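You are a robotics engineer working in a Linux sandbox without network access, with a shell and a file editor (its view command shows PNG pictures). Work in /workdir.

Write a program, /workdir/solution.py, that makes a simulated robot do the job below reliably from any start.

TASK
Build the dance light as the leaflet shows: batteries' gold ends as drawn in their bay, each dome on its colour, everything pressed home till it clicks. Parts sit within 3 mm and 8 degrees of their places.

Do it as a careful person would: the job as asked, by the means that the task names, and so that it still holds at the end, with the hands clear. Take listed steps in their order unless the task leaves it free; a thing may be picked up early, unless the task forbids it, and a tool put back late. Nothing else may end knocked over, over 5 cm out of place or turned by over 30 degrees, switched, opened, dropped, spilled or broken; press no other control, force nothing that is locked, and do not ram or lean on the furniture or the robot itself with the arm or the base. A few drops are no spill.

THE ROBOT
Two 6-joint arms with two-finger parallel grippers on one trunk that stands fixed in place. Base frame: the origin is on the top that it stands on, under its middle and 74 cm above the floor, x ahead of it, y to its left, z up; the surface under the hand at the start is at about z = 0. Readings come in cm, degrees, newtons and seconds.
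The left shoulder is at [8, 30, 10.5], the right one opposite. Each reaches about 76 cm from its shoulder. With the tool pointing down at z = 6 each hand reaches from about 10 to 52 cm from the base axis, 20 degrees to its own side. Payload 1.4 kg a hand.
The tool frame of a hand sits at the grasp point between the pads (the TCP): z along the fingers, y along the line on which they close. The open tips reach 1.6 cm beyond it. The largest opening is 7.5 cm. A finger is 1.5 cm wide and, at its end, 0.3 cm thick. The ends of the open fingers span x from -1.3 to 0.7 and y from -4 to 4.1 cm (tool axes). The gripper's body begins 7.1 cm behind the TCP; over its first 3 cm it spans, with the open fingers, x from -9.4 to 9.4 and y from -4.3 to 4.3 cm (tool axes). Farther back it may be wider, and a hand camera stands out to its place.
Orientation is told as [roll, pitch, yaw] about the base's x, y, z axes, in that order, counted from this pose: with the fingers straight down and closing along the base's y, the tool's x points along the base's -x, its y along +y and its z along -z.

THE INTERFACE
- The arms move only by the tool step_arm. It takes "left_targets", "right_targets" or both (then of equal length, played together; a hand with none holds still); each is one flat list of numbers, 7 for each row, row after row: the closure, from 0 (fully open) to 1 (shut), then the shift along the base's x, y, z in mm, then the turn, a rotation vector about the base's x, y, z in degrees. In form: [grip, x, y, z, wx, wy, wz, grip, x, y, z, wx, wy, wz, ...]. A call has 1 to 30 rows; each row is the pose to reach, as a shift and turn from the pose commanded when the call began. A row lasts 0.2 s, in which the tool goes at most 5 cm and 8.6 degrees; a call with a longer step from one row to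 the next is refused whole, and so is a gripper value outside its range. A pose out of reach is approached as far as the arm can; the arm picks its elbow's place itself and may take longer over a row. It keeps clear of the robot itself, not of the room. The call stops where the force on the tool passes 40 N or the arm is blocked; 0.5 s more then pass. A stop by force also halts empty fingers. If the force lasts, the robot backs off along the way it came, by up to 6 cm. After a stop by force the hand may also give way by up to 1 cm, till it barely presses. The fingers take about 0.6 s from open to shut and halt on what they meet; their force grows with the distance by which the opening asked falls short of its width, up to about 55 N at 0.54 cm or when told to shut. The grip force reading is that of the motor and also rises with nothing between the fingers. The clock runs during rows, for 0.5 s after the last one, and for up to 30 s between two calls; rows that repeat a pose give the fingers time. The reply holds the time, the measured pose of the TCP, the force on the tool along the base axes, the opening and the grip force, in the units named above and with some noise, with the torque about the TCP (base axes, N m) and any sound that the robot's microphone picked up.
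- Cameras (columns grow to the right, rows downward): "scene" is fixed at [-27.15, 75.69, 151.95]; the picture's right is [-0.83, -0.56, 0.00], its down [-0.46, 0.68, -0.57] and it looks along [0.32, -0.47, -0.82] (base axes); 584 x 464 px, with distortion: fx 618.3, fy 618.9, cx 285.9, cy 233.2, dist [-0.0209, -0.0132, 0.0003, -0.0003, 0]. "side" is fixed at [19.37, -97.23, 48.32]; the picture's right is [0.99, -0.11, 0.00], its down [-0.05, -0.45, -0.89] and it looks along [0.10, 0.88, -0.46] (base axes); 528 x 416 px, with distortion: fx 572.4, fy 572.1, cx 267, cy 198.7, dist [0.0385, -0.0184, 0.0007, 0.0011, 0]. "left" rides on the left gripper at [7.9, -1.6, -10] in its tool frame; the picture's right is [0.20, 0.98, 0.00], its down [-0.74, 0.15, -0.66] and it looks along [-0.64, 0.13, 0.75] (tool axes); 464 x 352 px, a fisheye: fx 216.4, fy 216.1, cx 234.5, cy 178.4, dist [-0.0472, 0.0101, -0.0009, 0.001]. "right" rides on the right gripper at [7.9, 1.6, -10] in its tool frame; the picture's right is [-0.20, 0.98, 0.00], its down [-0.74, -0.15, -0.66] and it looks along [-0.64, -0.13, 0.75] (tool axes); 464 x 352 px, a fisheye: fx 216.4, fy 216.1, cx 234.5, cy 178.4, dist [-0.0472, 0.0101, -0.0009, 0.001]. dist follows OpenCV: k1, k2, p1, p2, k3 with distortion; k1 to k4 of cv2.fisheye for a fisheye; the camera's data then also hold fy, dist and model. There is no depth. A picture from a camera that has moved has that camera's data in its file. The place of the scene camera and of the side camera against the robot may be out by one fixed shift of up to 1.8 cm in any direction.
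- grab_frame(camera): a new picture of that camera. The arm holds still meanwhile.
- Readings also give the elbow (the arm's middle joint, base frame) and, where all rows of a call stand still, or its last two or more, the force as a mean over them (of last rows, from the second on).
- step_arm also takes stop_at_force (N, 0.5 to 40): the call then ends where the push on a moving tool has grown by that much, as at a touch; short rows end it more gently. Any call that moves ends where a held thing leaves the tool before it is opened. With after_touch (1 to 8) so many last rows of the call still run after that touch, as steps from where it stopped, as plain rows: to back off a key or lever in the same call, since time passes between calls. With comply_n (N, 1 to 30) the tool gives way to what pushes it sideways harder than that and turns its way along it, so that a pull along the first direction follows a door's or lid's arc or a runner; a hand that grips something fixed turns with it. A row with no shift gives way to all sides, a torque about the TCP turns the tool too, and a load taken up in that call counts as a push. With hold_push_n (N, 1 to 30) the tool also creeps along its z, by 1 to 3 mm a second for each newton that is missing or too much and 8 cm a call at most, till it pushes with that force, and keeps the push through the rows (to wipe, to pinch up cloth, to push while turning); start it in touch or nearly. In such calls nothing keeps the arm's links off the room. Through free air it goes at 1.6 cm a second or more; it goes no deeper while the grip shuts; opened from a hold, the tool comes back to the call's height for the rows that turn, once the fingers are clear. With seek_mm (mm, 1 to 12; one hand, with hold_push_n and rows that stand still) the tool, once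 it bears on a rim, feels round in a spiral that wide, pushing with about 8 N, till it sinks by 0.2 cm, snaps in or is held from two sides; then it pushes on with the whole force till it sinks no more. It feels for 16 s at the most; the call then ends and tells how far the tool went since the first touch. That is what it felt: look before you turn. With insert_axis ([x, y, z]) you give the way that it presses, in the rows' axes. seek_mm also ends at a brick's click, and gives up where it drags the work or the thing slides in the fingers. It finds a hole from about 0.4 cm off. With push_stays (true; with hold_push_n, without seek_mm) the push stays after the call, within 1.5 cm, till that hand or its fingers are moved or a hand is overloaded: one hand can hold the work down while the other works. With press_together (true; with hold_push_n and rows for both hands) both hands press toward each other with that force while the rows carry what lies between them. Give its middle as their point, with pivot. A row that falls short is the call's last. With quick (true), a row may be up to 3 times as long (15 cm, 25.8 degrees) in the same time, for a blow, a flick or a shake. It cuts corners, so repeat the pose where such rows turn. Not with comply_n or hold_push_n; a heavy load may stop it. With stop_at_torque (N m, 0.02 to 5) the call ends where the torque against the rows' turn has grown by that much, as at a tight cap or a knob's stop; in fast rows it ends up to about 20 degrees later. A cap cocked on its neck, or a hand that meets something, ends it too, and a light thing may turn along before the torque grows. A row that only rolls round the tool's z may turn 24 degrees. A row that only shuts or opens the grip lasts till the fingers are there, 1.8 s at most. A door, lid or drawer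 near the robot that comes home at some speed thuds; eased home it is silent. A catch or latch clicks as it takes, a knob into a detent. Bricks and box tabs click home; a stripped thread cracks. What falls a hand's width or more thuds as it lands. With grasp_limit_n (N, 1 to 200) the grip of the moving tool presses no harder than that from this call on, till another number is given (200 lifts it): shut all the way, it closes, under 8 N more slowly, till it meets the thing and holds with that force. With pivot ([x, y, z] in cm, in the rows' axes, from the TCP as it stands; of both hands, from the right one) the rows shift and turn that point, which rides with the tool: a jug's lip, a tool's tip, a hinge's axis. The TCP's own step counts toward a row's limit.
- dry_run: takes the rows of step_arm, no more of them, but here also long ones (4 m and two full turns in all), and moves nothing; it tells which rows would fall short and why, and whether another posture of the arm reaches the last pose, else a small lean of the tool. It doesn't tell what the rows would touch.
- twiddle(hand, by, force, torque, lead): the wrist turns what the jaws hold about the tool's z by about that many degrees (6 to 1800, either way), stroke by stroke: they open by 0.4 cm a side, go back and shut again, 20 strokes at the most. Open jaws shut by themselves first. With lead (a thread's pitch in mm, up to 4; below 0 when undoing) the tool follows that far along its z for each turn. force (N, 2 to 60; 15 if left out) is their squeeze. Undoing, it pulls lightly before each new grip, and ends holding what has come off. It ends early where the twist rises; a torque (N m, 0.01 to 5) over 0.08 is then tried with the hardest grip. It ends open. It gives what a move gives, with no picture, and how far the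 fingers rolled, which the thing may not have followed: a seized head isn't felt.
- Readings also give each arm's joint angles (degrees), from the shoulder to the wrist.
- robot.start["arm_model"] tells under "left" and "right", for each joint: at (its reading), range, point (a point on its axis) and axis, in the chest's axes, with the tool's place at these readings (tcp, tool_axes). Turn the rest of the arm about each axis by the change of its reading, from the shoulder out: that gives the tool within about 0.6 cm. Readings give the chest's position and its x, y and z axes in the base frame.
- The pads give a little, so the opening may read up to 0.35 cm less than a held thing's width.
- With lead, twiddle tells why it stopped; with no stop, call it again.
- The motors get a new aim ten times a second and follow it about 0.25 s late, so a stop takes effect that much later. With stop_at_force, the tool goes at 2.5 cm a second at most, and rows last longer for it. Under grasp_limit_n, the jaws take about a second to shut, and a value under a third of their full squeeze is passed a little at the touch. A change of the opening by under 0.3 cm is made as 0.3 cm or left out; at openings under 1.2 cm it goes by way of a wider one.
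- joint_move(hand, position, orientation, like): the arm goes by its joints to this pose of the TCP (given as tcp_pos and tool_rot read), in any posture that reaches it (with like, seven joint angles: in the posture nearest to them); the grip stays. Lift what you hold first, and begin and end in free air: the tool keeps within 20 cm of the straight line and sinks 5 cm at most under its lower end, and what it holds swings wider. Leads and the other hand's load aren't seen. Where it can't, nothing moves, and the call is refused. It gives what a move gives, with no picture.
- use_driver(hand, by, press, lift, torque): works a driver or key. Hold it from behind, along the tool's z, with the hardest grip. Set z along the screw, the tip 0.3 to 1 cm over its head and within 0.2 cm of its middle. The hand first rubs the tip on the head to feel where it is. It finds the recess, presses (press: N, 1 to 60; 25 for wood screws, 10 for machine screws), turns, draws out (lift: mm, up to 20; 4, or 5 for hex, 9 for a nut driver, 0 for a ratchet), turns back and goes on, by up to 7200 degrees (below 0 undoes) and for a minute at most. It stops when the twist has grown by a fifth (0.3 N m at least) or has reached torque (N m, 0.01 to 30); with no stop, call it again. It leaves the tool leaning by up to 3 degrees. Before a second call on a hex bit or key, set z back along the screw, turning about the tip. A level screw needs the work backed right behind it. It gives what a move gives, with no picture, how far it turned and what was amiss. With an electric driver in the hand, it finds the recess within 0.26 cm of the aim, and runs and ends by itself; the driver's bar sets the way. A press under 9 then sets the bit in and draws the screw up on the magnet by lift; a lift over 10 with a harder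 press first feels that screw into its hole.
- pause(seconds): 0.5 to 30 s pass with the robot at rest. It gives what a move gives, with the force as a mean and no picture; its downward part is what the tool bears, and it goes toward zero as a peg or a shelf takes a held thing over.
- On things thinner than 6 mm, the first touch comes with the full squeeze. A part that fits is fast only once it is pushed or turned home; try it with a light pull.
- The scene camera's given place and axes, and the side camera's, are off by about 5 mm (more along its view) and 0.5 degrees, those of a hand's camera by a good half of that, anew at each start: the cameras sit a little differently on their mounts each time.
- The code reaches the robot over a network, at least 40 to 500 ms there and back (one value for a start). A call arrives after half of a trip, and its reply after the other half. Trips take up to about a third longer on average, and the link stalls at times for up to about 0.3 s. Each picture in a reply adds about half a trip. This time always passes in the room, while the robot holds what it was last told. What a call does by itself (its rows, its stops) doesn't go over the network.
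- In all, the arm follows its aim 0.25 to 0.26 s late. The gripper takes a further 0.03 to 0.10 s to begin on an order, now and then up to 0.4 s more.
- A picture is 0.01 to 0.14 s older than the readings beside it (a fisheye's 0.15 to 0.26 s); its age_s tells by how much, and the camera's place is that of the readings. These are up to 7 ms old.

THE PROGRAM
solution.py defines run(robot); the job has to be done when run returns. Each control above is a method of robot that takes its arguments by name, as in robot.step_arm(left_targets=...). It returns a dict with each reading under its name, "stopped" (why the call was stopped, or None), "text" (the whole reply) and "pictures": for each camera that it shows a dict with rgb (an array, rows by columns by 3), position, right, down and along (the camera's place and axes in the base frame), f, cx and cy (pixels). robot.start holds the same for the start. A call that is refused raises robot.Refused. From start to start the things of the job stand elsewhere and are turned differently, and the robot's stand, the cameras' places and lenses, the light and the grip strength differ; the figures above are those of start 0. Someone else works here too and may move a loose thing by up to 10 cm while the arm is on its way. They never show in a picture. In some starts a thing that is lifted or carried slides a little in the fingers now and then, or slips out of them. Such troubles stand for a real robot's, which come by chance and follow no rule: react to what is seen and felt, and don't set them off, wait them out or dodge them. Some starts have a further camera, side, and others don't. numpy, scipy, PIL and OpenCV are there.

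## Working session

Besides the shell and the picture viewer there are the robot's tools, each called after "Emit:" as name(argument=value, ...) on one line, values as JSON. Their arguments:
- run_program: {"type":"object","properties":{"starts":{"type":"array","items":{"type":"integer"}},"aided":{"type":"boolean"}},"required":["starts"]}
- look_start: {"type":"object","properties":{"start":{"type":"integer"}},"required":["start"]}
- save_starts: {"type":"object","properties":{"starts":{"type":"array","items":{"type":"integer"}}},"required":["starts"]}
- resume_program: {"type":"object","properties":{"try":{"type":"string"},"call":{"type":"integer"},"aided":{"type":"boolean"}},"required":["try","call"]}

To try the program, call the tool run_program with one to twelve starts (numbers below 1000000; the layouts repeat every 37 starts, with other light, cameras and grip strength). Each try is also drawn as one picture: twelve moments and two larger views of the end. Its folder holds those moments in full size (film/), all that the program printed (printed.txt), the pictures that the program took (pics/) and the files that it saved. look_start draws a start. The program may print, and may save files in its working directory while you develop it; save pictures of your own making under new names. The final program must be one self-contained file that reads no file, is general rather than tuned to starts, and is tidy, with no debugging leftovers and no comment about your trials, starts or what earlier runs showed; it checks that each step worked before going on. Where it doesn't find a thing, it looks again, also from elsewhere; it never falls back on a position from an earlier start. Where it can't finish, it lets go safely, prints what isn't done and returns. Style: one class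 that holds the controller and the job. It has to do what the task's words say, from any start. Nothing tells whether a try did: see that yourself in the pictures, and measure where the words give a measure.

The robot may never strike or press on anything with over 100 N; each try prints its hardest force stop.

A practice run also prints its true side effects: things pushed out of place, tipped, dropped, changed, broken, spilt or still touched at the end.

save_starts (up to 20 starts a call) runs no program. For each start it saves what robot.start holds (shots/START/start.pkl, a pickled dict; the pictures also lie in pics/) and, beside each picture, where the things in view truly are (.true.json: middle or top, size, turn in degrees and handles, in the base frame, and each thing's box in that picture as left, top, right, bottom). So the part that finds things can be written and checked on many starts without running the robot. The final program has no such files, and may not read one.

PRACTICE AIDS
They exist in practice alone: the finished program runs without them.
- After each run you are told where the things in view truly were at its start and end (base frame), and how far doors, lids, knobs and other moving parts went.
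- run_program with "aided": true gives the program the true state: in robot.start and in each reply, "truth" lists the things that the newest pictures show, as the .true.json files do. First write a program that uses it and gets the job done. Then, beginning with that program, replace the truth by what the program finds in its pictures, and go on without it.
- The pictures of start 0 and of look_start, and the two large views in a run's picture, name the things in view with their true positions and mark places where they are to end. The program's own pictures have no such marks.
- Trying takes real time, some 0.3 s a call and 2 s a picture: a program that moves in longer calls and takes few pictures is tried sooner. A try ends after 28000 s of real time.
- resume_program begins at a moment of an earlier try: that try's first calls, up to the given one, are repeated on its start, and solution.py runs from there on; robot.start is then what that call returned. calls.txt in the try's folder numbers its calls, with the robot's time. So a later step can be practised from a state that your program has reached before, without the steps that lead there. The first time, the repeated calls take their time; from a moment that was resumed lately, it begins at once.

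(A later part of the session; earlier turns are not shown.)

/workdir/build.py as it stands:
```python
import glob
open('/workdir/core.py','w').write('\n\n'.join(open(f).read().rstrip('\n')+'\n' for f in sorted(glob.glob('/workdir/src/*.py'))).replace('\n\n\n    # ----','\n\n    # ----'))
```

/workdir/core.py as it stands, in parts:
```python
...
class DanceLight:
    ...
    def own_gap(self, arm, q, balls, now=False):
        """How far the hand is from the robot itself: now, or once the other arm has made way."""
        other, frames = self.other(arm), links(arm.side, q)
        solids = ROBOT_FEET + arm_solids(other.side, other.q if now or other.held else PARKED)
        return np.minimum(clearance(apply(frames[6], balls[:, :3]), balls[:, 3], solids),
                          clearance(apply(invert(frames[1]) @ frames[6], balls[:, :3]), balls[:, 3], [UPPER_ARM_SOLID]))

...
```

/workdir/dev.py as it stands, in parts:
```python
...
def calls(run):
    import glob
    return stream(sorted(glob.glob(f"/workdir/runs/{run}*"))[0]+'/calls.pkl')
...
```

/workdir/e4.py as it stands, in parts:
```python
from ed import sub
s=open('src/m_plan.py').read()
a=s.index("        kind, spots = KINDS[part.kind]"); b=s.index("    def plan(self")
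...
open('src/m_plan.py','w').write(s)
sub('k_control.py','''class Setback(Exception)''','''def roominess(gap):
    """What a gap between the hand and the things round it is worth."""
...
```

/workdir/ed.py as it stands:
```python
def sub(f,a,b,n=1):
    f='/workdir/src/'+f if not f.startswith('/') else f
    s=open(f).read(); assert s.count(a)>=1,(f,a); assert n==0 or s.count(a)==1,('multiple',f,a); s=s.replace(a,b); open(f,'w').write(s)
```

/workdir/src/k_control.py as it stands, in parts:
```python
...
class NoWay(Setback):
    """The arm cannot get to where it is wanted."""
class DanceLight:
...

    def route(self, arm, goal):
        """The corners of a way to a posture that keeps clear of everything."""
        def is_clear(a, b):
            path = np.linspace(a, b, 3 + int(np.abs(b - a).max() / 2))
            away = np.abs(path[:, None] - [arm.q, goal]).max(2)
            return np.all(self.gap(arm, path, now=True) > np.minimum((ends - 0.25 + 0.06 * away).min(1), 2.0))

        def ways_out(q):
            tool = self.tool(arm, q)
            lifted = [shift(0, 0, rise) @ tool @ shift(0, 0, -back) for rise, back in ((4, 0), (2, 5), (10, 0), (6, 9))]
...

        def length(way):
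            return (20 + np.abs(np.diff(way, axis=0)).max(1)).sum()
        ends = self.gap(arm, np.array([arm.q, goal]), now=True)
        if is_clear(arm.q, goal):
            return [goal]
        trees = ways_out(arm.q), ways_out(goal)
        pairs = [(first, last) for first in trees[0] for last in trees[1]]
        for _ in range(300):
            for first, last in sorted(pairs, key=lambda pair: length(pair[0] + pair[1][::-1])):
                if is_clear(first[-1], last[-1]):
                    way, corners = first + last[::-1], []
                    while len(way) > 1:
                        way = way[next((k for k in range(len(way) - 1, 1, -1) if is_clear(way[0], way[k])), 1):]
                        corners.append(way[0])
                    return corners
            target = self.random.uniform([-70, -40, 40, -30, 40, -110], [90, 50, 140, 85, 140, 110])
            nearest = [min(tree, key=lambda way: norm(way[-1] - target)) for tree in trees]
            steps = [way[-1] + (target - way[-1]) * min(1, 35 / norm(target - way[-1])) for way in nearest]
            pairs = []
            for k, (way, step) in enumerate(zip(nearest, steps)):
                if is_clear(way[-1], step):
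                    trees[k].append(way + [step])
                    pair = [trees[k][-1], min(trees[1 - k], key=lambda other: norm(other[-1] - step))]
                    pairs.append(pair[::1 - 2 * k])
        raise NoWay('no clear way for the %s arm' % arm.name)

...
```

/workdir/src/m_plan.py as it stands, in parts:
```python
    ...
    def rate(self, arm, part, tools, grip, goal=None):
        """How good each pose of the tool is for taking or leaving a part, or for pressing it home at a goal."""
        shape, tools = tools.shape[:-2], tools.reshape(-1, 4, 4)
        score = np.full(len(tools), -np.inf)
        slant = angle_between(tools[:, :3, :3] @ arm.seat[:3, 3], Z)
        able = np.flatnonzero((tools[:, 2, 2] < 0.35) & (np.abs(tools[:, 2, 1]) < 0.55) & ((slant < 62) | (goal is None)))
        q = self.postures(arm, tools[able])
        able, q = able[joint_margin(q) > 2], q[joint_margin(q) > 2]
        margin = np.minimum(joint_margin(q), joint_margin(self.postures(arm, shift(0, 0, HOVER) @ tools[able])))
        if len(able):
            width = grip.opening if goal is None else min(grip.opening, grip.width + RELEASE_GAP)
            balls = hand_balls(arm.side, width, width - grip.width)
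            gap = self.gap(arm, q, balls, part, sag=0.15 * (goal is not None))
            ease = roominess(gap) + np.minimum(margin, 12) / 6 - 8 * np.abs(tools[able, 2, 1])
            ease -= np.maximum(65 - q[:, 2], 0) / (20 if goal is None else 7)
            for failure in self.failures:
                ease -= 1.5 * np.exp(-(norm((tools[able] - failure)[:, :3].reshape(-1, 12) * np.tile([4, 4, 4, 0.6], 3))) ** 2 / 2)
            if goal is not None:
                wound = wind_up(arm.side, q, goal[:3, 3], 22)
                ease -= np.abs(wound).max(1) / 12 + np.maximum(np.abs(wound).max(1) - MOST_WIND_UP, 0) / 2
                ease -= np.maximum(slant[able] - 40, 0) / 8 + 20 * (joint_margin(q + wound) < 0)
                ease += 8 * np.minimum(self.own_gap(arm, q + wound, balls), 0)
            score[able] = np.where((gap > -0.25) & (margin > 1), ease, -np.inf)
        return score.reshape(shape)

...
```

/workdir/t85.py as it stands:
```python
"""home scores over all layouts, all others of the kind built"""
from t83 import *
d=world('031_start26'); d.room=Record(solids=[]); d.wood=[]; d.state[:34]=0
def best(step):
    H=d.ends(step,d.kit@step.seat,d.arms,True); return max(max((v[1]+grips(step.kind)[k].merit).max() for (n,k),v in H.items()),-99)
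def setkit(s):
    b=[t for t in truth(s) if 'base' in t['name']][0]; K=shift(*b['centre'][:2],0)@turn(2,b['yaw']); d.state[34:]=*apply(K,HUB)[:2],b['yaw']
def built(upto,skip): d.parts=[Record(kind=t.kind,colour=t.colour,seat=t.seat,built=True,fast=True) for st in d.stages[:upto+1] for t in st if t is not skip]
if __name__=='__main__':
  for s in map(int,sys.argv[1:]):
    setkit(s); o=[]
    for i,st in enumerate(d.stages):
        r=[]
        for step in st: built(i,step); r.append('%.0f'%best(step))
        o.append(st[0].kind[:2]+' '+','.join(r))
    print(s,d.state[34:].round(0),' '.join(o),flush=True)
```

```bash
cd /workdir; export OMP_NUM_THREADS=1 OPENBLAS_NUM_THREADS=1; python3 - <<'E'
from ed import sub
sub('k_control.py','''    def route(self, arm, goal):
        """The corners of a way to a posture that keeps clear of everything."""''','''    def route(self, arm, goal, berth=2.0):
        """The corners of a way to a posture that gives everything a wide berth, or else a narrower one."""''')
sub('k_control.py','.min(1), 2.0))','.min(1), berth))')
sub('k_control.py','for _ in range(300):','for _ in range(200):')
sub('k_control.py','''        raise NoWay('no clear way''','''        if berth > 1:
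            return self.route(arm, goal, 0.8)
        raise NoWay('no clear way''')
sub('m_plan.py','''            ease -= np.maximum(65 - q[:, 2], 0) / (20 if goal is None else 7)
''','''            ease -= np.maximum(65 - q[:, 2], 0) / (20 if goal is None else 7) + np.maximum(np.abs(q[:, 0]) - 85, 0) / 12
''')
E
python3 build.py; (python3 t83.py '031_start34' > o1.txt 2>&1 &  python3 t83.py '031_start2?' > o2.txt 2>&1; wait); cat o1.txt o2.txt
```

```text
34 57s ba:10 ba:10 co:11 bu:3 bu:2 bu:2 bu:0 bu:-1>:2 bu:-1>:1 do:10 do:7>:9 do:7>:10 do:7>:10 do:7>:10 do:5>:8 kn:8 sp:13 ba:9>:12
26 61s ba:7 ba:7>:10 co:5 bu:4 bu:1>:3 bu:-2r>:1 bu:-1>:2 bu:-1>:1 bu:-1>:2 do:7 do:7>:10 do:3>:12 do:2>:12 do:8>:10 do:4>:7 kn:10 sp:13 ba:12
noway dome held left [ 69.  39.  74.  50. 136.  62.] [107.  -8. 130.  76. 126. -67.] [1.95 0.72] [3.   0.72] [ 30.56 -13.26   2.84] [ 0.77  0.02 -0.64] [12.48 10.62  6.29]
27 63s ba:8 ba:5>:10 co:11 bu:10 bu:4 bu:2 bu:-1>:2 bu:-1r>:2 bu:-1r>:2 do:7NOWAY do:3>:10>:12 do:6>:9 do:8>:12 do:7>:10 do:7>:10 kn:8 sp:14 ba:4r>:8
```

```bash
cd /workdir; export OMP_NUM_THREADS=1 OPENBLAS_NUM_THREADS=1; python3 - <<'E'
from ed import sub
sub('m_plan.py','ease += 8 * np.minimum(self.own_gap(arm, q + wound, balls), 0)','ease += 4 * np.minimum(np.minimum(self.own_gap(arm, q, balls) - 1.5, 2 * self.own_gap(arm, q + wound, balls)), 0)')
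E
python3 build.py; (python3 t83.py '031_start27' > o1.txt 2>&1 &  python3 t85.py > o2.txt 2>&1; wait); cat o1.txt o2.txt; cat mk.py dev.py
```

```text
27 67s ba:8 ba:5>:10 co:11 bu:10 bu:4 bu:2 bu:-1>:2 bu:-1r>:2 bu:-1r>:2 do:9>:12 do:3>:10>:12 do:6>:9 do:8>:12 do:7>:10 do:7>:10 kn:8>:10 sp:14 ba:4r>:8
"""solution.py = core + dev harness, self-contained. usage: mk.py [only kinds comma] """
import sys,re
exec(open('/workdir/build.py').read())
core=open('/workdir/core.py').read(); dev=open('/workdir/dev.py').read()
dev=dev[dev.index('np.set_printoptions'):dev.index('def stream')].replace('core.print=s.say',"globals()['print']=s.say")
dev=re.sub(r'(?<![\w.\'])print\(','builtins.print(',dev)
extra=sys.argv[1] if len(sys.argv)>1 else 'pass'
open('/workdir/solution.py','w').write(core[:core.index('def run(robot)')]+'import builtins,pickle,time,traceback\n'+dev+f'def run(robot):\n    d=Dev(robot); {extra}\n    d.build()\n')
"""development harness: logs all calls, prints notes"""
import sys, pickle, time, traceback
sys.path.insert(0,'/workdir')
import core
from core import *
np.set_printoptions(precision=2,suppress=True,linewidth=200)
class Spy:
    def __init__(s,r):
        s._r=r; s.start=r.start; s.Refused=r.Refused; s.n=0; s.truth=r.start.get('truth'); s.f=open('calls.pkl','wb')
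    def __getattr__(s,name):
        def call(**k):
            o=getattr(s._r,name)(**k); s.n+=1
            if o.get('truth'): s.truth=o['truth']
            pickle.dump((s.n,name,k,{a:b for a,b in o.items() if a!='pictures'}),s.f); s.f.flush()
            return o
        return call
class Dev(DanceLight):
    def __init__(s,robot):
        core.print=s.say; cv2.setNumThreads(1)
        s.vf=open('views.pkl','wb'); s.nv=0; s.tag=''; s.t0=time.time()
        super().__init__(Spy(robot))
    def note(s,*w):
        if not hasattr(s,'lf'): s.lf=open('log.txt','w')
        if w[0]=='kit':
            if abs(w[2][:3]).max()<.25 and s.robot.n>45: return
            w=(w[0],w[1],w[2],w[4])
        if w[0]=='stock': w=('stock',' '.join(f'{c or k}:{f}@{p[0]:.0f},{p[1]:.0f}' for k,c,f,p in w[1]))
        print(f"[{s.robot.n} {s.reply['time']:.0f}s]",*[(round(float(x),2) if isinstance(x,(float,np.floating)) else x) for x in w],flush=True,file=s.lf)
    def say(s,t):
        s.note(t); s.said=getattr(s,'said',0)+1
        if s.said<5 or not t.startswith('Setback'): print(f'[{s.robot.n}]',t[:110])
    def look(s,arm):
        v=super().look(arm); v.n=s.nv; s.nv+=1
        pickle.dump(dict(vars(v),arm=arm.name,q=arm.q,seat=arm.seat,width=arm.width,tag=s.tag,call=s.robot.n,state=s.state.copy(),truth=s.robot.truth,
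            held=arm.held and dict(vars(arm.held))),s.vf); s.vf.flush()
        return v
    only=None; resume=None
    def prepare(s):
        if s.resume:
            run,n=s.resume; import glob
            vars(s).update(pickle.load(open(glob.glob(f'/workdir/runs/{run}*')[0]+f'/snap{n}.pkl','rb'))); s.read(s.robot.start)
            for a in s.arms: vars(a).setdefault('greys',np.ones((1,3)))
        else: super().prepare()
    limit=4200
    def steps_left(s):
        L=super().steps_left()
        return [st for st in L if not s.only or st[0].kind in s.only]
    def persist(s,action):
        def guarded():
            if s.reply['time']>s.limit and action!=s.recover: s.note('DEV LIMIT'); raise Setback('dev limit')
            try: return action()
            except Setback: raise
            except Exception: s.note('TRACE',traceback.format_exc()); raise
        return super().persist(guarded)
    def do_one(s):
        pickle.dump({k:v for k,v in vars(s).items() if k not in('robot','lf','vf','reply','t0','nv')}|{'arms':[Record(**{**vars(a),'lens':Record(**{k:v for k,v in vars(a.lens).items() if k not in('looks','edges')})}) for a in s.arms]},open(f'snap{s.robot.n}.pkl','wb'))
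        super().do_one()
    def show(s,arm,*w):
        o=s.reply; T=s.tool(arm)
        s.note(*w,arm.name[0],'p',T[:3,3],'F',arm.force,'T',np.array(o[arm.name+'_torque']),'w',arm.width,o[arm.name+'_grip_force'],'cmd-q',arm.command-arm.motors,o['stopped'] or '')
    def save_state(s):
        pickle.dump((s.state,s.covariance,[(a.seat,a.slack,a.command,a.play,a.grip) for a in s.arms],s.robot.n),open('state.pkl','wb'))
    def load_state(s,run):
        s.state,s.covariance,A,n=pickle.load(open(f'/workdir/runs/{run}/state.pkl','rb'))
        for a,x in zip(s.arms,A): a.seat,a.slack,a.command,a.play,a.grip=x; a.q=a.motors-a.slack
def stream(path):
    out=[]
    with open(path,'rb') as f:
        while True:
            try: out.append(pickle.load(f))
            except (EOFError,pickle.UnpicklingError): return out
def views(run):
    import glob
    return [Record(**{'plain':True,'cast':np.ones(3,np.float32),**d}) for d in stream(sorted(glob.glob(f"/workdir/runs/{run}*"))[0]+'/views.pkl')]
def calls(run):
    import glob
    return stream(sorted(glob.glob(f"/workdir/runs/{run}*"))[0]+'/calls.pkl')
def startup(d,gauge=True):
    for a in d.arms: d.follow(a,[PARKED])
    d.state[34:]=30,3,0
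    if gauge:
        b=[t for t in d.robot.truth if 'base' in t['name']][0]
        K=shift(*b['centre'][:2],0)@turn(2,b['yaw']); d.state[34:]=*apply(K,HUB)[:2],b['yaw']; d.covariance[34:,34:]=np.diag([.03,.03,.3])**2
    d.room=[box(shift(63,5,15),(15,60,15)),box(shift(30,3,4),(25,55,5))]
    for a in d.arms:
        Q=d.viewpoints(a,[30,3,4],30); d.travel(a,Q[np.abs(Q-a.q).max(1).argmin()])
        d.sight_kit(a,d.look(a)); d.calibrate(a); d.travel(a,PARKED)
def room0(d,dx=0,dy=0):
    d.ground=lambda p: np.where((abs(p[...,0]-35.75-dx)<14.75)&((abs(p[...,1]-19.5-dy)<10.5)|(abs(p[...,1]+33.5-dy)<10.5)),.8,0.)
    d.room=[box(shift(35.75+dx,19.5+dy,.4),(14.75,10.5,.4)),box(shift(35.75+dx,-33.5+dy,.4),(14.75,10.5,.4)),
            box(shift(53+dx,-3+dy,0)@turn(1,25)@shift(3,0,15),(3.5,21,16)),box(shift(48+dx,52+dy,5.5),(17,14,6)),box(shift(80+dx,0,20),(4,80,30))]
def closeup(d,a,P,reach,slant,n=1,tag='',gap=1.5):
    """n views at about that slant, spread in azimuth"""
    Q=np.vstack([d.viewpoints(a,P,reach,slant+8,4000,gap) for k in range(3)])
    C=(d.tool(a,Q)@a.seat)[:,:3,3]-P; s=angle_between(C,Z); k=s>slant-8; Q=Q[k]; C=C[k]
    if not len(Q): d.note('no view',tag); return
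    ch=[np.abs(Q-a.q).max(1).argmin()]
    while len(ch)<n: ch.append(angle_between(C[:,None],C[ch]).min(1).argmax())
    for i in ch:
        d.tag=tag; d.travel(a,Q[i]); d.look(a)
def face(v,P,half=2.5,k=50,up=Z):
    """perspective view centred on P, plane through P square to the ray, k px/cm"""
    P=np.asarray(P,float); r=unit(P-v.pose[:3,3]); u=unit(up-r*(up@r)); x=np.cross(r,u)
    hx,hy=(half,half) if np.isscalar(half) else half
    a,b=np.meshgrid(np.arange(-hx,hx,1/k),np.arange(hy,-hy,-1/k))
    return cv2.remap(v.rgb,project(v,P+a[...,None]*x+b[...,None]*u).astype(np.float32),None,cv2.INTER_CUBIC)
def plane(v,T,hx,hy,k=50):
    """picture on the x-y plane of pose T"""
    a,b=np.meshgrid(np.arange(-hx,hx,1/k),np.arange(hy,-hy,-1/k))
    return cv2.remap(v.rgb,project(v,T[:3,3]+a[...,None]*T[:3,0]+b[...,None]*T[:3,1]).astype(np.float32),None,cv2.INTER_CUBIC)
def ticks(im,k=50,g=1.0):
    im=(255*(im/255.)**g).astype(np.uint8); h,w=im.shape[:2]
    for i in range(-20,21):
        for j in range(-20,21):
            x,y=w//2+int(i*k),h//2+int(j*k)
            if 0<=x<w and 0<=y<h: cv2.circle(im,(x,y),2 if i==j==0 else 1,(255,0,255),-1)
    return im
def truth_parts(d,T=None):
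    """parts from the truth (start 0 has the three unlisted ones added)"""
    T=T or json.load(open('/workdir/shots/0/pics/000_scene.true.json'))['things']; P=[]
    for t in T:
        n=t['name']; c=np.array(t['centre'],float); y=t['yaw']
        if 'base' in n: continue
        kind='cover' if 'cover' in n else 'battery' if 'battery' in n else 'bulb' if 'bulb' in n else 'dome' if 'dome' in n else 'knob' if 'wheel' in n else n
        if kind=='battery': pose=frame(c,turn(2,y)[:3,1])
        elif kind=='cover': pose=shift(c-[0,0,.9])@turn(2,y)
        else: pose=frame(c,Z if t['tilt']<45 else turn(2,y)[:3,0])@shift(0,0,{'bulb':-.9,'dome':-1.7,'knob':-.9}[kind])
        P.append(Record(kind=kind,colour=n.split()[0] if kind=='dome' else None,pose=pose,built=False,seat=None,grasp=None))
    for kind,c in (('knob',(35.75,-44.1,.8)),('spindle',(38.1,-34.12,2.0)),('ball',(44.57,-29.1,5.3))):
        P.append(Record(kind=kind,colour=None,pose=shift(c),built=False,seat=None,grasp=None))
    return P
def overlay(v,parts,k=3):
    im=cv2.resize(v.rgb,None,fx=k,fy=k,interpolation=cv2.INTER_CUBIC)
    for kind,pose in parts:
        for u in project(v,apply(pose,skin(kind,24))): cv2.circle(im,tuple(int(x) for x in np.round((u+.5)*k-.5)),1,(255,0,255),-1)
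    return im
import json
```

```bash
cd /workdir; python3 mk.py; python3 -c "import solution"
```

```text
(no output)
```

Emit:
run_program(starts=[38,52])

```text
start 38: the program ran to its end; ended at 1847 s after 1080 calls; force stops 0; side effects: none; picture: runs/034_start38/film.png
truly, at the start (base frame, cm): dance light base middle [27.4, 4.1, 2.6], turned 89.0 degrees; battery middle [25.5, 28.2, 2.1], turned -90.0 degrees; battery middle [25.5, 22.6, 2.1], turned -90.0 degrees; battery cover middle [28.0, 36.0, 1.7], turned -90.0 degrees; led bulb middle [31.4, 29.8, 1.5], turned 154.0 degrees; led bulb middle [52.4, 29.2, 0.7], turned -110.0 degrees; led bulb middle [48.2, 20.1, 1.5], turned 28.0 degrees; led bulb middle [39.2, 21.6, 1.5], turned -104.0 degrees; led bulb middle [33.0, 20.1, 1.5], turned 128.0 degrees; led bulb middle [37.9, 39.7, 1.5], turned 146.0 degrees; red dome middle [47.2, -32.8, 2.2], turned 50.0 degrees; orange dome middle [29.6, -16.3, 2.2], turned 180.0 degrees; yellow dome middle [36.7, -16.6, 2.2], turned -32.0 degrees; green dome middle [17.3, -31.0, 1.4], turned -72.0 degrees; blue dome middle [33.4, -32.0, 2.2], turned -160.0 degrees; purple dome middle [15.9, -16.0, 1.4], turned 123.0 degrees
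truly, at the end (base frame, cm): dance light base middle [27.4, 4.1, 2.6], turned 89.0 degrees; battery middle [24.7, -3.9, 2.1], turned 89.0 degrees; battery middle [29.8, -4.0, 2.1], turned 89.0 degrees; battery cover middle [27.3, -4.0, 4.5], turned -91.0 degrees; led bulb middle [32.0, 9.4, 5.3], turned 81.0 degrees; led bulb middle [27.4, 1.7, 5.3], turned 120.0 degrees; led bulb middle [23.0, 9.6, 5.3], turned 27.0 degrees; led bulb middle [22.9, 4.4, 5.3], turned -169.0 degrees; led bulb middle [27.5, 12.1, 5.3], turned 53.0 degrees; red dome middle [27.5, 12.1, 5.8], turned 75.0 degrees; orange dome middle [23.0, 9.6, 5.8], turned -177.0 degrees; yellow dome middle [22.9, 4.4, 5.8], turned -128.0 degrees; green dome middle [27.4, 1.7, 5.8], turned -159.0 degrees; blue dome middle [31.9, 4.2, 5.8], turned -38.0 degrees; purple dome middle [32.0, 9.4, 5.8], turned 58.0 degrees; speed wheel middle [33.2, 14.3, 4.9], turned -9.0 degrees
[430] Setback: the right arm fell short
[473] Setback: the right arm fell short
[1080] The dance light is built.

start 52: the program ran to its end; ended at 793 s after 391 calls; force stops 0; side effects: none; picture: runs/034_start52/film.png
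truly, at the start (base frame, cm): dance light base middle [36.6, -7.4, 2.6], turned 113.0 degrees; battery middle [25.5, 18.2, 2.1], turned -90.0 degrees; battery middle [25.5, 12.6, 2.1], turned -90.0 degrees; battery cover middle [26.6, 28.2, 1.7], turned -53.0 degrees; led bulb middle [45.4, 22.8, 1.5], turned 126.0 degrees; led bulb middle [30.0, 9.9, 1.5], turned 155.0 degrees; led bulb middle [43.8, 10.2, 1.5], turned -171.0 degrees; led bulb middle [47.6, 29.0, 1.5], turned -94.0 degrees; led bulb middle [40.0, 22.9, 1.5], turned -156.0 degrees; led bulb middle [41.6, 18.7, 1.5], turned -135.0 degrees; red dome middle [36.1, -43.5, 2.2], turned 99.0 degrees; orange dome middle [15.6, -28.8, 1.4], turned -119.0 degrees; yellow dome middle [35.1, -29.0, 2.2], turned 5.0 degrees; green dome middle [21.3, -30.7, 2.2], turned -135.0 degrees; blue dome middle [59.0, -38.8, 1.4], turned 35.0 degrees; purple dome middle [15.2, -41.1, 1.4], turned -86.0 degrees
truly, at the end (base frame, cm): dance light base middle [36.6, -7.4, 2.6], turned 113.0 degrees; battery middle [42.1, -13.9, 2.1], turned 114.0 degrees; battery middle [25.5, 2.3, 1.3], turned 115.0 degrees; battery cover middle [26.6, 28.2, 1.7], turned -53.0 degrees; led bulb middle [45.4, 22.8, 1.5], turned 126.0 degrees; led bulb middle [30.0, 9.9, 1.5], turned 155.0 degrees; led bulb middle [43.8, 10.2, 1.5], turned -171.0 degrees; led bulb middle [47.6, 29.0, 1.5], turned -94.0 degrees; led bulb middle [40.0, 22.9, 1.5], turned -156.0 degrees; led bulb middle [41.6, 18.7, 1.5], turned -135.0 degrees; red dome middle [36.1, -43.5, 2.2], turned 99.0 degrees; orange dome middle [15.6, -28.8, 1.4], turned -119.0 degrees; yellow dome middle [35.1, -29.0, 2.2], turned 5.0 degrees; green dome middle [21.3, -30.7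, 2.2], turned -135.0 degrees; blue dome middle [59.0, -38.8, 1.4], turned 35.0 degrees; purple dome middle [15.2, -41.1, 1.4], turned -86.0 degrees
[103] Setback: the right arm was stopped: stopped in row 1 (right hand): the held thing left the tool; the commanded
[159] Setback: the battery is not where it was seen
[276] Setback: there is no way to take the battery
[291] Setback: there is no way to take the battery
[391] Not done: battery, cover, bulb, bulb, bulb, bulb, bulb, bulb, red dome, orange dome, yellow dome, green dome,
```

```bash
cd /workdir; cat lg.py; cut -c1-260 runs/034_start52/log.txt | head -80
```

```text
import sys,re,glob
run=glob.glob(f'/workdir/runs/{sys.argv[1]}')[0]; a=int(sys.argv[2]) if len(sys.argv)>2 else 0; b=int(sys.argv[3]) if len(sys.argv)>3 else 99999
skip=sys.argv[4].split(',') if len(sys.argv)>4 else []
for l in open(run+'/log.txt'):
    m=re.match(r'\[(\d+) \d+s\] (\S+)',l)
    if m and a<=int(m.group(1))<=b and m.group(2) not in skip:
        l=re.sub(r' +',' ',l.rstrip()).replace('[ ','[').replace(' ]',']').replace(' None',''); l=re.sub(r'(?<![0-9])0\.(?=[0-9])','.',l)
        print(re.sub(r' \d+s\]',']',l)[:int(sys.argv[5]) if len(sys.argv)>5 else 150])
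[4 8s] kit left [  4.93  -4.33  -1.28   5.29   1.99 115.07] [ 36.64  -4.88 113.99]
[6 11s] kit left [ 0.39 -0.04 -0.23  0.03  0.37  0.29] [ 36.75  -4.57 113.54]
[8 14s] kit left [-0.05  0.07  0.09  0.07 -0.11 -0.03] [ 36.58  -4.52 113.66]
[10 16s] kit left [ 0.01 -0.   -0.16  0.28 -0.64 -0.19] [ 36.44  -4.67 113.09]
[13 21s] kit left [ 0.02  0.05  0.1  -0.18  0.21 -0.14] [ 36.38  -4.7  112.94]
[17 30s] kit left [ 0.02 -0.   -0.06  0.21  0.19  0.03] [ 36.44  -4.73 112.95]
[19 33s] kit left [ 0.05  0.02 -0.02  0.   -0.24 -0.11] [ 36.45  -4.7  112.93]
[21 36s] kit left [ 0.04  0.01 -0.06 -0.01  0.06 -0.12] [ 36.46  -4.65 112.99]
[25 42s] kit right [ 0.48  0.33  0.08 -0.95  0.1  -4.02] [ 35.43  -4.9  112.  ]
[28 48s] kit right [ 0.8   0.43  0.59 -2.44 -1.27 -0.02] [ 35.21  -4.95 112.48]
[30 50s] kit right [-0.05 -0.26  0.1  -0.01 -0.05 -0.14] [ 35.13  -5.07 112.4 ]
[32 52s] kit right [-0.03  0.11 -0.04  0.07 -0.17 -0.05] [ 35.1   -5.1  112.35]
[34 55s] kit right [ 0.01 -0.09 -0.02  0.08  0.5  -0.09] [ 35.16  -5.08 112.54]
[37 59s] kit right [-0.02  0.04  0.03 -0.19 -0.78 -0.04] [ 35.16  -5.12 112.57]
[39 61s] kit right [-0.05  0.11  0.03  0.75  0.86  0.01] [ 35.07  -5.16 112.39]
[42 70s] kit right [-0.03 -0.01 -0.04  0.09 -0.07 -0.04] [ 35.07  -5.17 112.35]
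[83 138s] stock bulb:0.51@41,18 bulb:0.48@43,10 bulb:0.45@47,28 bulb:0.45@40,22 bulb:0.42@45,22 red:0.41@36,-44 yellow:0.39@34,-29 blue:0.35@59,-39 orange:0.31@15,-29 knob:0.31@39,-29 purple:0.3@14,-41 cover:0.3@27,28 bulb:0.29@30,9 battery:0.17@25,18 battery:
[85 172s] gold [0.54 0.56]
[85 172s] ===== battery None [-8.15  2.53  2.1 ] [25.32 12.39  2.16]
[89 178s] inspect 2 [ 0.   -0.08 -0.02] [ 1.   -0.01  0.  ] 0.71 0.52
[89 178s] plan right True 10.31 2.6 [ 0. -0. -1.] [ 0.  0. -1.] [25.19 25.4  94.25 56.86 91.75  6.17]
[93 183s] hover [-0.01 -0.01  0.02] 0.66 -0.0
[99 192s] shut 2.47 [ 0.01 -0.07  0.73]
[103 197s] Setback: the right arm was stopped: stopped in row 1 (right hand): the held thing left the tool; the commanded pose is now the measured one
[154 278s] stock bulb:0.56@47,28 bulb:0.52@44,10 bulb:0.47@45,22 bulb:0.44@41,18 knob:0.4@39,-29 red:0.39@36,-44 bulb:0.39@40,22 yellow:0.37@35,-29 blue:0.37@58,-39 bulb:0.37@30,9 orange:0.32@15,-29 green:0.29@21,-31 spindle:0.28@37,-34 purple:0.22@14,-41 ball
[154 278s] ===== battery None [-8.15 -2.53  2.1 ] [25.33 17.98  2.09]
[159 309s] inspect 2 [-0.24  0.01 -0.03] [-1.    0.01  0.  ] -0.34 -0.34
[159 309s] Setback: the battery is not where it was seen
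[204 406s] stock bulb:0.54@44,10 bulb:0.53@47,29 bulb:0.52@45,22 knob:0.46@39,-29 bulb:0.44@40,22 bulb:0.43@41,18 yellow:0.42@34,-29 red:0.41@35,-44 blue:0.35@58,-39 bulb:0.35@30,9 cover:0.35@27,28 orange:0.35@15,-29 green:0.33@20,-31 purple:0.3@14,-41 battery
[204 406s] ===== battery None [-8.15 -2.53  2.1 ] [33.46 17.4   2.15]
[209 436s] inspect 2 [ 0.04 -0.18  0.09] [ 1.   -0.   -0.01] 0.56 0.36
[211 440s] inspect 3 [ 0.04 -0.17  0.09] [ 1.   -0.01 -0.01] 0.53 0.25
[213 444s] inspect 4 [ 0.05 -0.14  0.08] [ 1.   -0.01 -0.  ] 0.56 0.31
[213 444s] plan left [14.  10.   1.3] 7.19 2.6 [-0.  0. -1.] [-0.  0. -1.] [ 68.86   2.68 126.36  53.83  89.88 -17.6 ]
[217 451s] hover [ 0.   -0.04  0.06] 0.69 -0.15
[222 460s] shut 2.47 [-0.03 -0.07  0.9 ]
[239 485s] inspect 2 [-0.02 -0.01  0.14] [ 0.01 -1.   -0.01] 0.67 0.43
[239 485s] plan right True 9.83 2.6 [-0.    0.01 -1.  ] [ 0.  0. -1.] [25.05 36.46 77.04 62.94 91.78  6.03]
[243 493s] hover [-0.11 -0.15 -0.07] 0.67 -0.0
[249 504s] shut 2.47 [-0.01  0.02  0.79]
[256 513s] held [ 0.14 -0.05  0.01] 1.34 0.74 2.47
[260 524s] snap battery None
[260 524s] peck [0. 0. 0.] [-0.04  0.01  0.07] 7.0 0.9 0.1
[264 529s] ===== battery None [-8.15  2.53  2.1 ] [25.03  2.11  1.17]
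[271 540s] inspect 2 [0.09 0.21 0.24] [0.87 0.5  0.  ] 0.46 0.42
[274 546s] inspect 3 [0.15 0.05 0.18] [ 0.9   0.43 -0.01] 0.42 0.31
[276 551s] inspect 4 [0.14 0.05 0.18] [ 0.91  0.42 -0.02] 0.41 0.31
[276 551s] Setback: there is no way to take the battery
[280 563s] ===== battery None [-8.15  2.53  2.1 ] [25.17  2.16  1.35]
[285 570s] inspect 2 [-0.03  0.15 -0.04] [ 0.85  0.52 -0.  ] 0.39 0.26
[288 576s] inspect 3 [ 0.1  -0.09  0.01] [0.92 0.39 0.  ] 0.43 0.21
[291 583s] inspect 4 [ 0.09 -0.07 -0.  ] [ 0.92  0.39 -0.  ] 0.49 0.28
[291 583s] Setback: there is no way to take the battery
[295 594s] ===== battery None [-8.15  2.53  2.1 ] [25.26  2.09  1.35]
[300 602s] inspect 2 [-0.05 -0.01  0.06] [ 0.92  0.4  -0.  ] 0.61 0.29
[300 602s] Setback: there is no way to take the battery
[304 610s] ===== battery None [-8.15  2.53  2.1 ] [25.22  2.09  1.41]
[309 618s] inspect 2 [ 0.04  0.03 -0.01] [ 0.92  0.4  -0.01] 0.63 0.36
[309 618s] Setback: there is no way to take the battery
[313 627s] ===== battery None [-8.15  2.53  2.1 ] [25.26  2.11  1.4 ]
[318 634s] inspect 2 [ 0.09 -0.07 -0.15] [0.82 0.4  0.4 ] 0.43 0.33
[321 641s] inspect 3 [-0.05  0.1  -0.06] [ 0.89  0.46 -0.  ] 0.47 0.31
[324 649s] inspect 4 [-0.03  0.04 -0.05] [ 0.9   0.44 -0.  ] 0.47 0.31
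[324 649s] Setback: there is no way to take the battery
[328 660s] ===== battery None [-8.15  2.53  2.1 ] [25.23  2.16  1.36]
[332 667s] inspect 2 [-0.12  0.19 -0.03] [ 0.84  0.55 -0.  ] 0.49 0.44
[334 671s] inspect 3 [-0.06  0.13 -0.03] [0.84 0.54 0.  ] 0.49 0.46
[337 678s] inspect 4 [-0.12  0.15 -0.04] [ 0.84  0.54 -0.01] 0.45 0.44
[337 678s] Setback: there is no way to take the battery
[342 692s] ===== battery None [-8.15  2.53  2.1 ] [25.11  2.31  1.32]
[347 699s] inspect 2 [ 0.11 -0.19  0.11] [ 0.92  0.4  -0.01] 0.62 0.35
[347 699s] Setback: there is no way to take the battery
[351 707s] ===== battery None [-8.15  2.53  2.1 ] [25.22  2.12  1.42]
[356 714s] inspect 2 [ 0.03  0.05 -0.11] [0.89 0.46 0.  ] 0.4 0.24
[359 720s] inspect 3 [-0.03 -0.02 -0.03] [0.91 0.41 0.01] 0.44 0.29
[362 727s] inspect 4 [-0.01 -0.04 -0.01] [0.92 0.4  0.  ] 0.46 0.25
[362 727s] Setback: there is no way to take the battery
[366 738s] ===== battery None [-8.15  2.53  2.1 ] [25.21  2.08  1.41]
[371 746s] inspect 2 [-0.19  0.49 -0.17] [ 0.96  0.26 -0.01] 0.48 0.44
[373 752s] inspect 3 [ 0.1   0.14 -0.02] [0.9  0.44 0.01] 0.59 0.51
```

View /workdir/runs/034_start52/film.png

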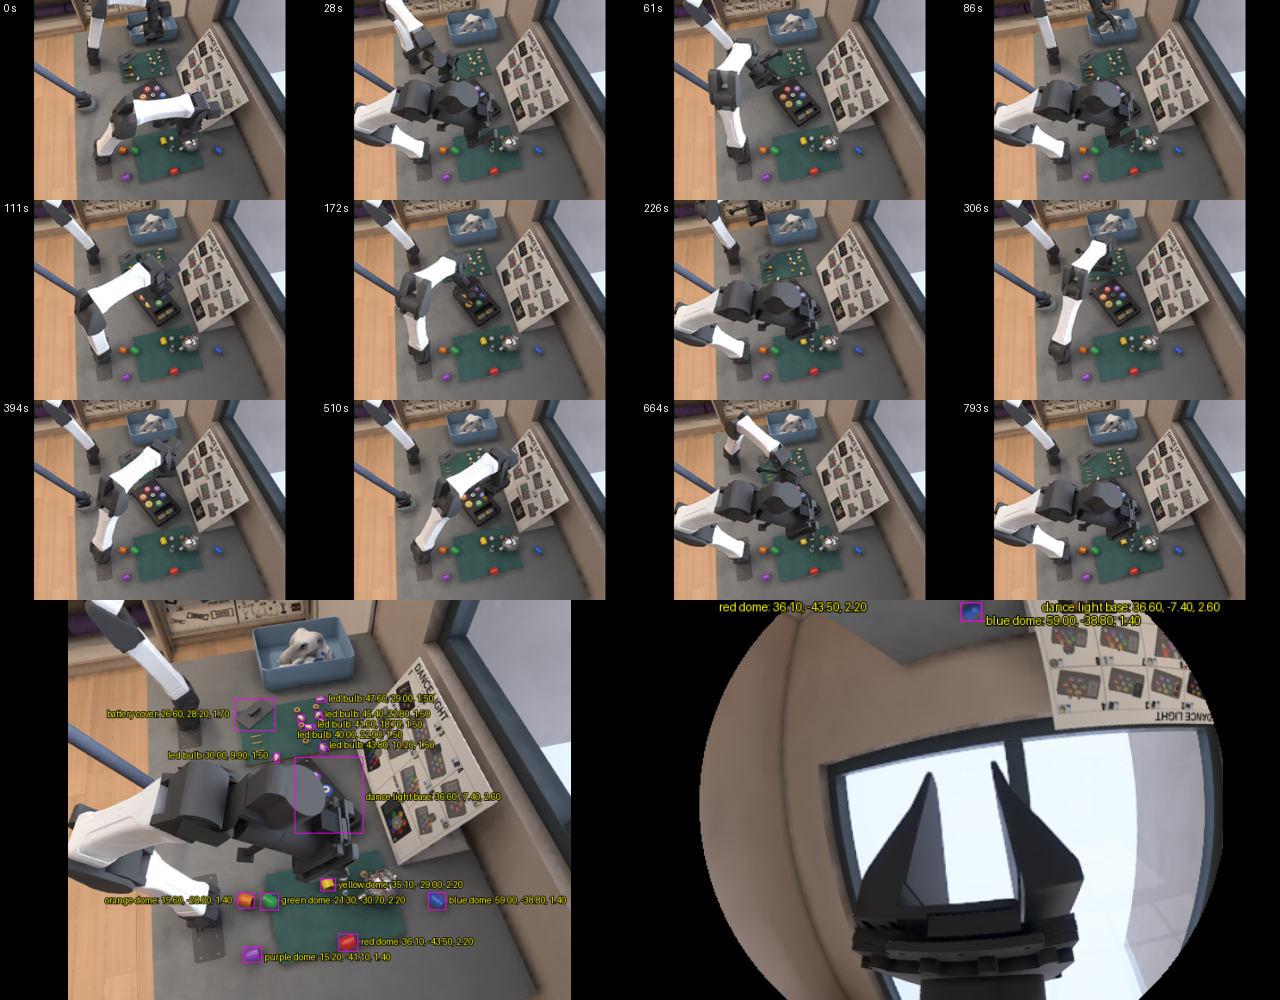

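```bash
cd /workdir; python3 lg.py 034_start38 395 500 kit 200; python3 t50.py '034_start38' battery,cover,bulb,dome,knob,spindle,ball 2>&1 | cut -c1-170; cat t28.py
```

```text
[407] inspect 2 [-.07 .14 -.03] [-.54 -.84 0.] .9 .62
[407] plan right True 1.92 1.4 [.27 .42 -.87] [.85 -.18 -.5] [89.62 47.74 77.68 72.91 145.44 -68.]
[411] hover [.08 .13 -0.] .71 .01
[417] shut 1.25 [-.26 -.01 1.04]
[424] held [.14 0. .05] .2 .54 1.25
[430] Setback: the right arm fell short
[444] ===== bulb [.2 4.5 4.65] [43.81 -25.15 1.5]
[448] inspect 2 [-.16 .08 .06] [-.01 -1. 0.] .99 .75
[448] plan right True 2.65 1.4 [0. .64 -.77] [.7 -.31 -.64] [86.72 41.8 81.81 78.64 133.27 -59.87]
[452] hover [.12 .07 .1] .77 .06
[455] shut 1.25 [-.09 -.03 1.27]
[462] held [.03 .03 .01] .03 .7 1.25
[467] peck [0. 0. 0.] [.15 -.24 .38] 4.4 .02 .0
[471] peck [0. 0. -.02] [-.1 .03 -.08] 3.8 .8 .09
[472] snap bulb
[473] Setback: the right arm fell short
[481] ===== bulb [.2 -4.5 4.65] [39. 38.54 1.49]
[485] inspect 2 [-.15 .08 .06] [-.59 .81 0.] .88 .55
[485] plan left [28.78 24.45 1.5] -1.37 1.4 [-0. 0. -1.] [0. 0. -1.] [8.24 2.58 124.86 54.72 92.45 40.72]
[489] hover [-.04 -.1 .01] .87 .15
[494] shut 1.29 [-.03 .02 1.49]
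38 107 l lean90 low-0.82 fit0.60 d0.08 a3 OK  2 15
38 187 r lean90 low-0.77 fit0.70 d0.19 a2 OK  1 -5
38 216 l lean0 low0.31 fit0.94 d0.06 a0 OK  1 
38 248 l lean55 low0.37 fit0.58 d0.07 a1 OK  1 5
38 278 l lean50 low0.38 fit0.56 d0.27 a2 OK  5 36 33 32 32 32 33 35 -10 -10 -11
38 367 l lean45 low0.39 fit0.67 d0.08 a2 OK  1 9
38 424 r lean60 low0.39 fit0.54 d0.15 a0 --  0 
38 462 r lean50 low0.38 fit0.70 d0.04 a0 --  0 38 -8
38 523 r lean45 low0.39 fit0.53 d0.10 a2 OK  1 5
38 577 l lean50 low0.38 fit0.58 d0.19 a2 OK  1 -1
38 608 r lean40 low0.65 fit0.81 d0.05 a1 OK  1 6
38 639 r lean40 low0.49 fit0.79 d0.09 a1 OK  1 15
38 692 l lean40 low0.64 fit0.79 d0.08 a0 OK  1 0
38 747 l lean40 low0.55 fit0.76 d0.12 a2 OK  1 16
38 798 l lean40 low0.67 fit0.81 d0.15 a1 OK  1 10
38 854 l lean40 low0.62 fit0.79 d0.10 a1 OK  1 11
38 917 l lean0 low0.39 fit0.76 d0.08 a1 OK  1 6
38 955 r lean20 low1.84 fit0.56 d0.05 a0 OK  1 -8
38 998 l lean40 low4.34 fit0.71 d0.10 a2 OK  4 121 119 116 125 132 34
from dev import *
run,a,b=sys.argv[1],int(sys.argv[2]),int(sys.argv[3])
for n,name,k,o in calls(run):
    if a<=n<=b and 'time' in o:
        h='left' if 'left_targets' in k or k.get('hand')=='left' or k.get('camera')=='left' else 'right'
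        rows=len(k.get(h+'_targets',[]))//7
        print(n,name[:4],h[0],rows,'t',o.get('time'),np.array(o[h+'_tcp_pos']),np.array(o[h+'_tool_rot']),'F',np.array(o[h+'_ft_force']),'w',o[h+'_gripper_width'],o.get('heard') or '',o.get('stopped') or '')
```

```bash
cd /workdir; python3 - <<'E'
from dev import *
for n,name,k,o in calls('034_start38'):
    if n in (427,428,429,430,471,472,473,474):
        print(n,name,np.array(k.get('right_targets',[0]*7)).reshape(-1,7)[[0,-1]].round(1).tolist(),o['right_joint angles']); print('   ',o['text'][:420].replace('\n',' | ') if 'reach' in o['text'] else '')
E
python3 lg.py 034_start38 270 365 kit 150
```

```text
427 step_arm [[1.0, 0.0, 0.3, 1.2, 0.2, 0.0, -0.1], [1.0, 0.3, 1.5, 7.5, 1.0, 0.0, -0.5]] [89.3, 46.9, 0.0, 77.4, 74.3, 145.7, -68.3]
    
428 step_arm [[1.0, 0.4, 1.0, 0.8, 0.4, -0.3, 0.1], [1.0, 1.1, 3.1, 2.5, 1.1, -1.0, 0.2]] [89.3, 46.9, 0.0, 77.0, 73.9, 145.8, -68.1]
    
429 step_arm [[1.0, 0.0, -0.6, -2.6, -0.3, -0.0, 0.0], [1.0, -5.3, -6.1, -35.1, -3.3, 2.7, -0.1]] [89.3, 47.0, 0.0, 77.9, 72.8, 145.8, -67.7]
    time: 738.8 | left_tcp_pos: [33.98, 37.5, 37.83] | left_tool_rot: [0.2, -55.6, 14.5] | left_ft_force: [0.0, 0.9, 0.3] | left_torque: [0.02, -0.01, 0.04] | left_gripper_width: 2.15 | left_grip_force: 0.0 | left_joint angles: [-15.1, -15.2, 0.0, 69.9, 69.7, 89.7, -0.3] | left_elbow: [1.3, 28.7, 36.02] | right_tcp_pos: [22.48, 8.96, 7.15] | right_tool_rot: [-1.7, 57.6, 165.6] | right_ft_force: [-0.5, -0.1, 0.8] | right_torque: [0.01, 0.07, -0.
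430 joint_move [[0, 0, 0, 0, 0, 0, 0], [0, 0, 0, 0, 0, 0, 0]] [89.4, 46.9, 0.0, 77.9, 72.9, 145.7, -67.7]
    
471 step_arm [[1.0, 0.4, -0.6, -2.4, 0.0, -0.4, 0.0], [1.0, -0.7, -3.8, -19.6, 0.3, 1.2, -0.9]] [86.6, 42.0, 0.0, 81.5, 79.1, 133.1, -59.8]
    
472 step_arm [[1.0, -2.8, -0.2, -8.2, 0.3, 1.5, -0.6], [1.0, -25.9, -0.8, -64.7, 2.4, 12.2, -4.6]] [86.6, 42.1, 0.0, 82.0, 78.3, 132.6, -60.2]
    time: 818.5 | left_tcp_pos: [34.0, 37.46, 37.57] | left_tool_rot: [0.1, -55.0, 14.9] | left_ft_force: [-0.5, -1.3, -0.6] | left_torque: [-0.01, -0.02, 0.03] | left_gripper_width: 2.15 | left_grip_force: 0.1 | left_joint angles: [-14.9, -15.0, 0.0, 70.0, 70.0, 90.2, 0.0] | left_elbow: [1.31, 28.81, 35.99] | right_tcp_pos: [22.09, 3.93, 6.39] | right_tool_rot: [1.6, 47.1, 156.4] | right_ft_force: [-0.6, 1.1, 14.0] | right_torque: [0.0, -0.08,
473 joint_move [[0, 0, 0, 0, 0, 0, 0], [0, 0, 0, 0, 0, 0, 0]] [86.5, 41.8, 0.0, 82.1, 78.5, 133.5, -60.5]
    
474 step_arm [[0.7, 0.0, 0.0, 0.0, 0.0, 0.0, 0.0], [0.7, 0.0, 0.0, 0.0, 0.0, 0.0, 0.0]] [86.6, 41.8, 0.0, 82.1, 78.5, 133.5, -60.2]
    
[271] shut 1.25 [-.02 .04 1.35]
[278] held [-.23 -.15 .01] 1.59 .56 1.25
[283] peck [0. 0. 0.] [-.02 -.02 .36] 4.6 .24 .03
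[284] press 18 [.04 .07 -.34] [.7 .6 20.5] False
[290] peck [0. .04 -.03] [-.03 .03 .33] 5.6 .1 .03
[293] peck [.04 0. -.04] [-.09 .01 .32] 4.6 .06 .02
[297] peck [.08 0. -.06] [.05 -.08 .32] 6.1 .04 .01
[302] peck [.08 .08 -.07] [.17 .11 .32] 5.8 .02 .0
[307] peck [-.08 -.16 -.08] [-.07 -.26 .33] 5.0 .01 .0
[310] peck [-.04 .16 -.08] [.02 .16 .35] 5.1 .01 .0
[315] peck [-.2 -.04 -.08] [-.17 .03 -.1] 4.9 .74 .08
[316] press 18 [.09 .1 -.36] [1.4 -.2 22.5] False
[317] press 25 [.1 .14 -.47] [-.1 -.3 25.] False
[321] peck [-.2 -.04 -.09] [-.17 .04 -.1] 4.6 .29 .61
[322] press 18 [.09 .13 -.37] [2.1 -1.4 20.9] False
[326] peck [-.2 .04 -.1] [-.13 .03 -.11] 4.9 .08 .89
[331] fasten bulb left [0. 0. -1.] 9.67
[335] hover [.01 -.13 .01] .3 .15
[340] shut 1.25 [.13 .01 1.35]
[341] snap bulb
[341] press 18 [.15 .12 -.31] [1. .3 20.2] True
[345] ===== bulb [-2.4 0. 4.65] [53.65 28.01 .66]
[350] inspect 2 [-.04 .2 .12] [-.96 .29 0.] .59 .48
[352] inspect 3 [-.02 .21 .08] [-.95 .33 0.] .69 .56
[352] plan left True 2.77 1.4 [.67 -.23 -.71] [.65 .29 -.71] [78.42 27.99 101.3 63.74 136.47 -70.42]
[356] hover [-.05 .03 .05] .55 -.12
[359] shut 1.25 [-.1 -.07 1.26]
```

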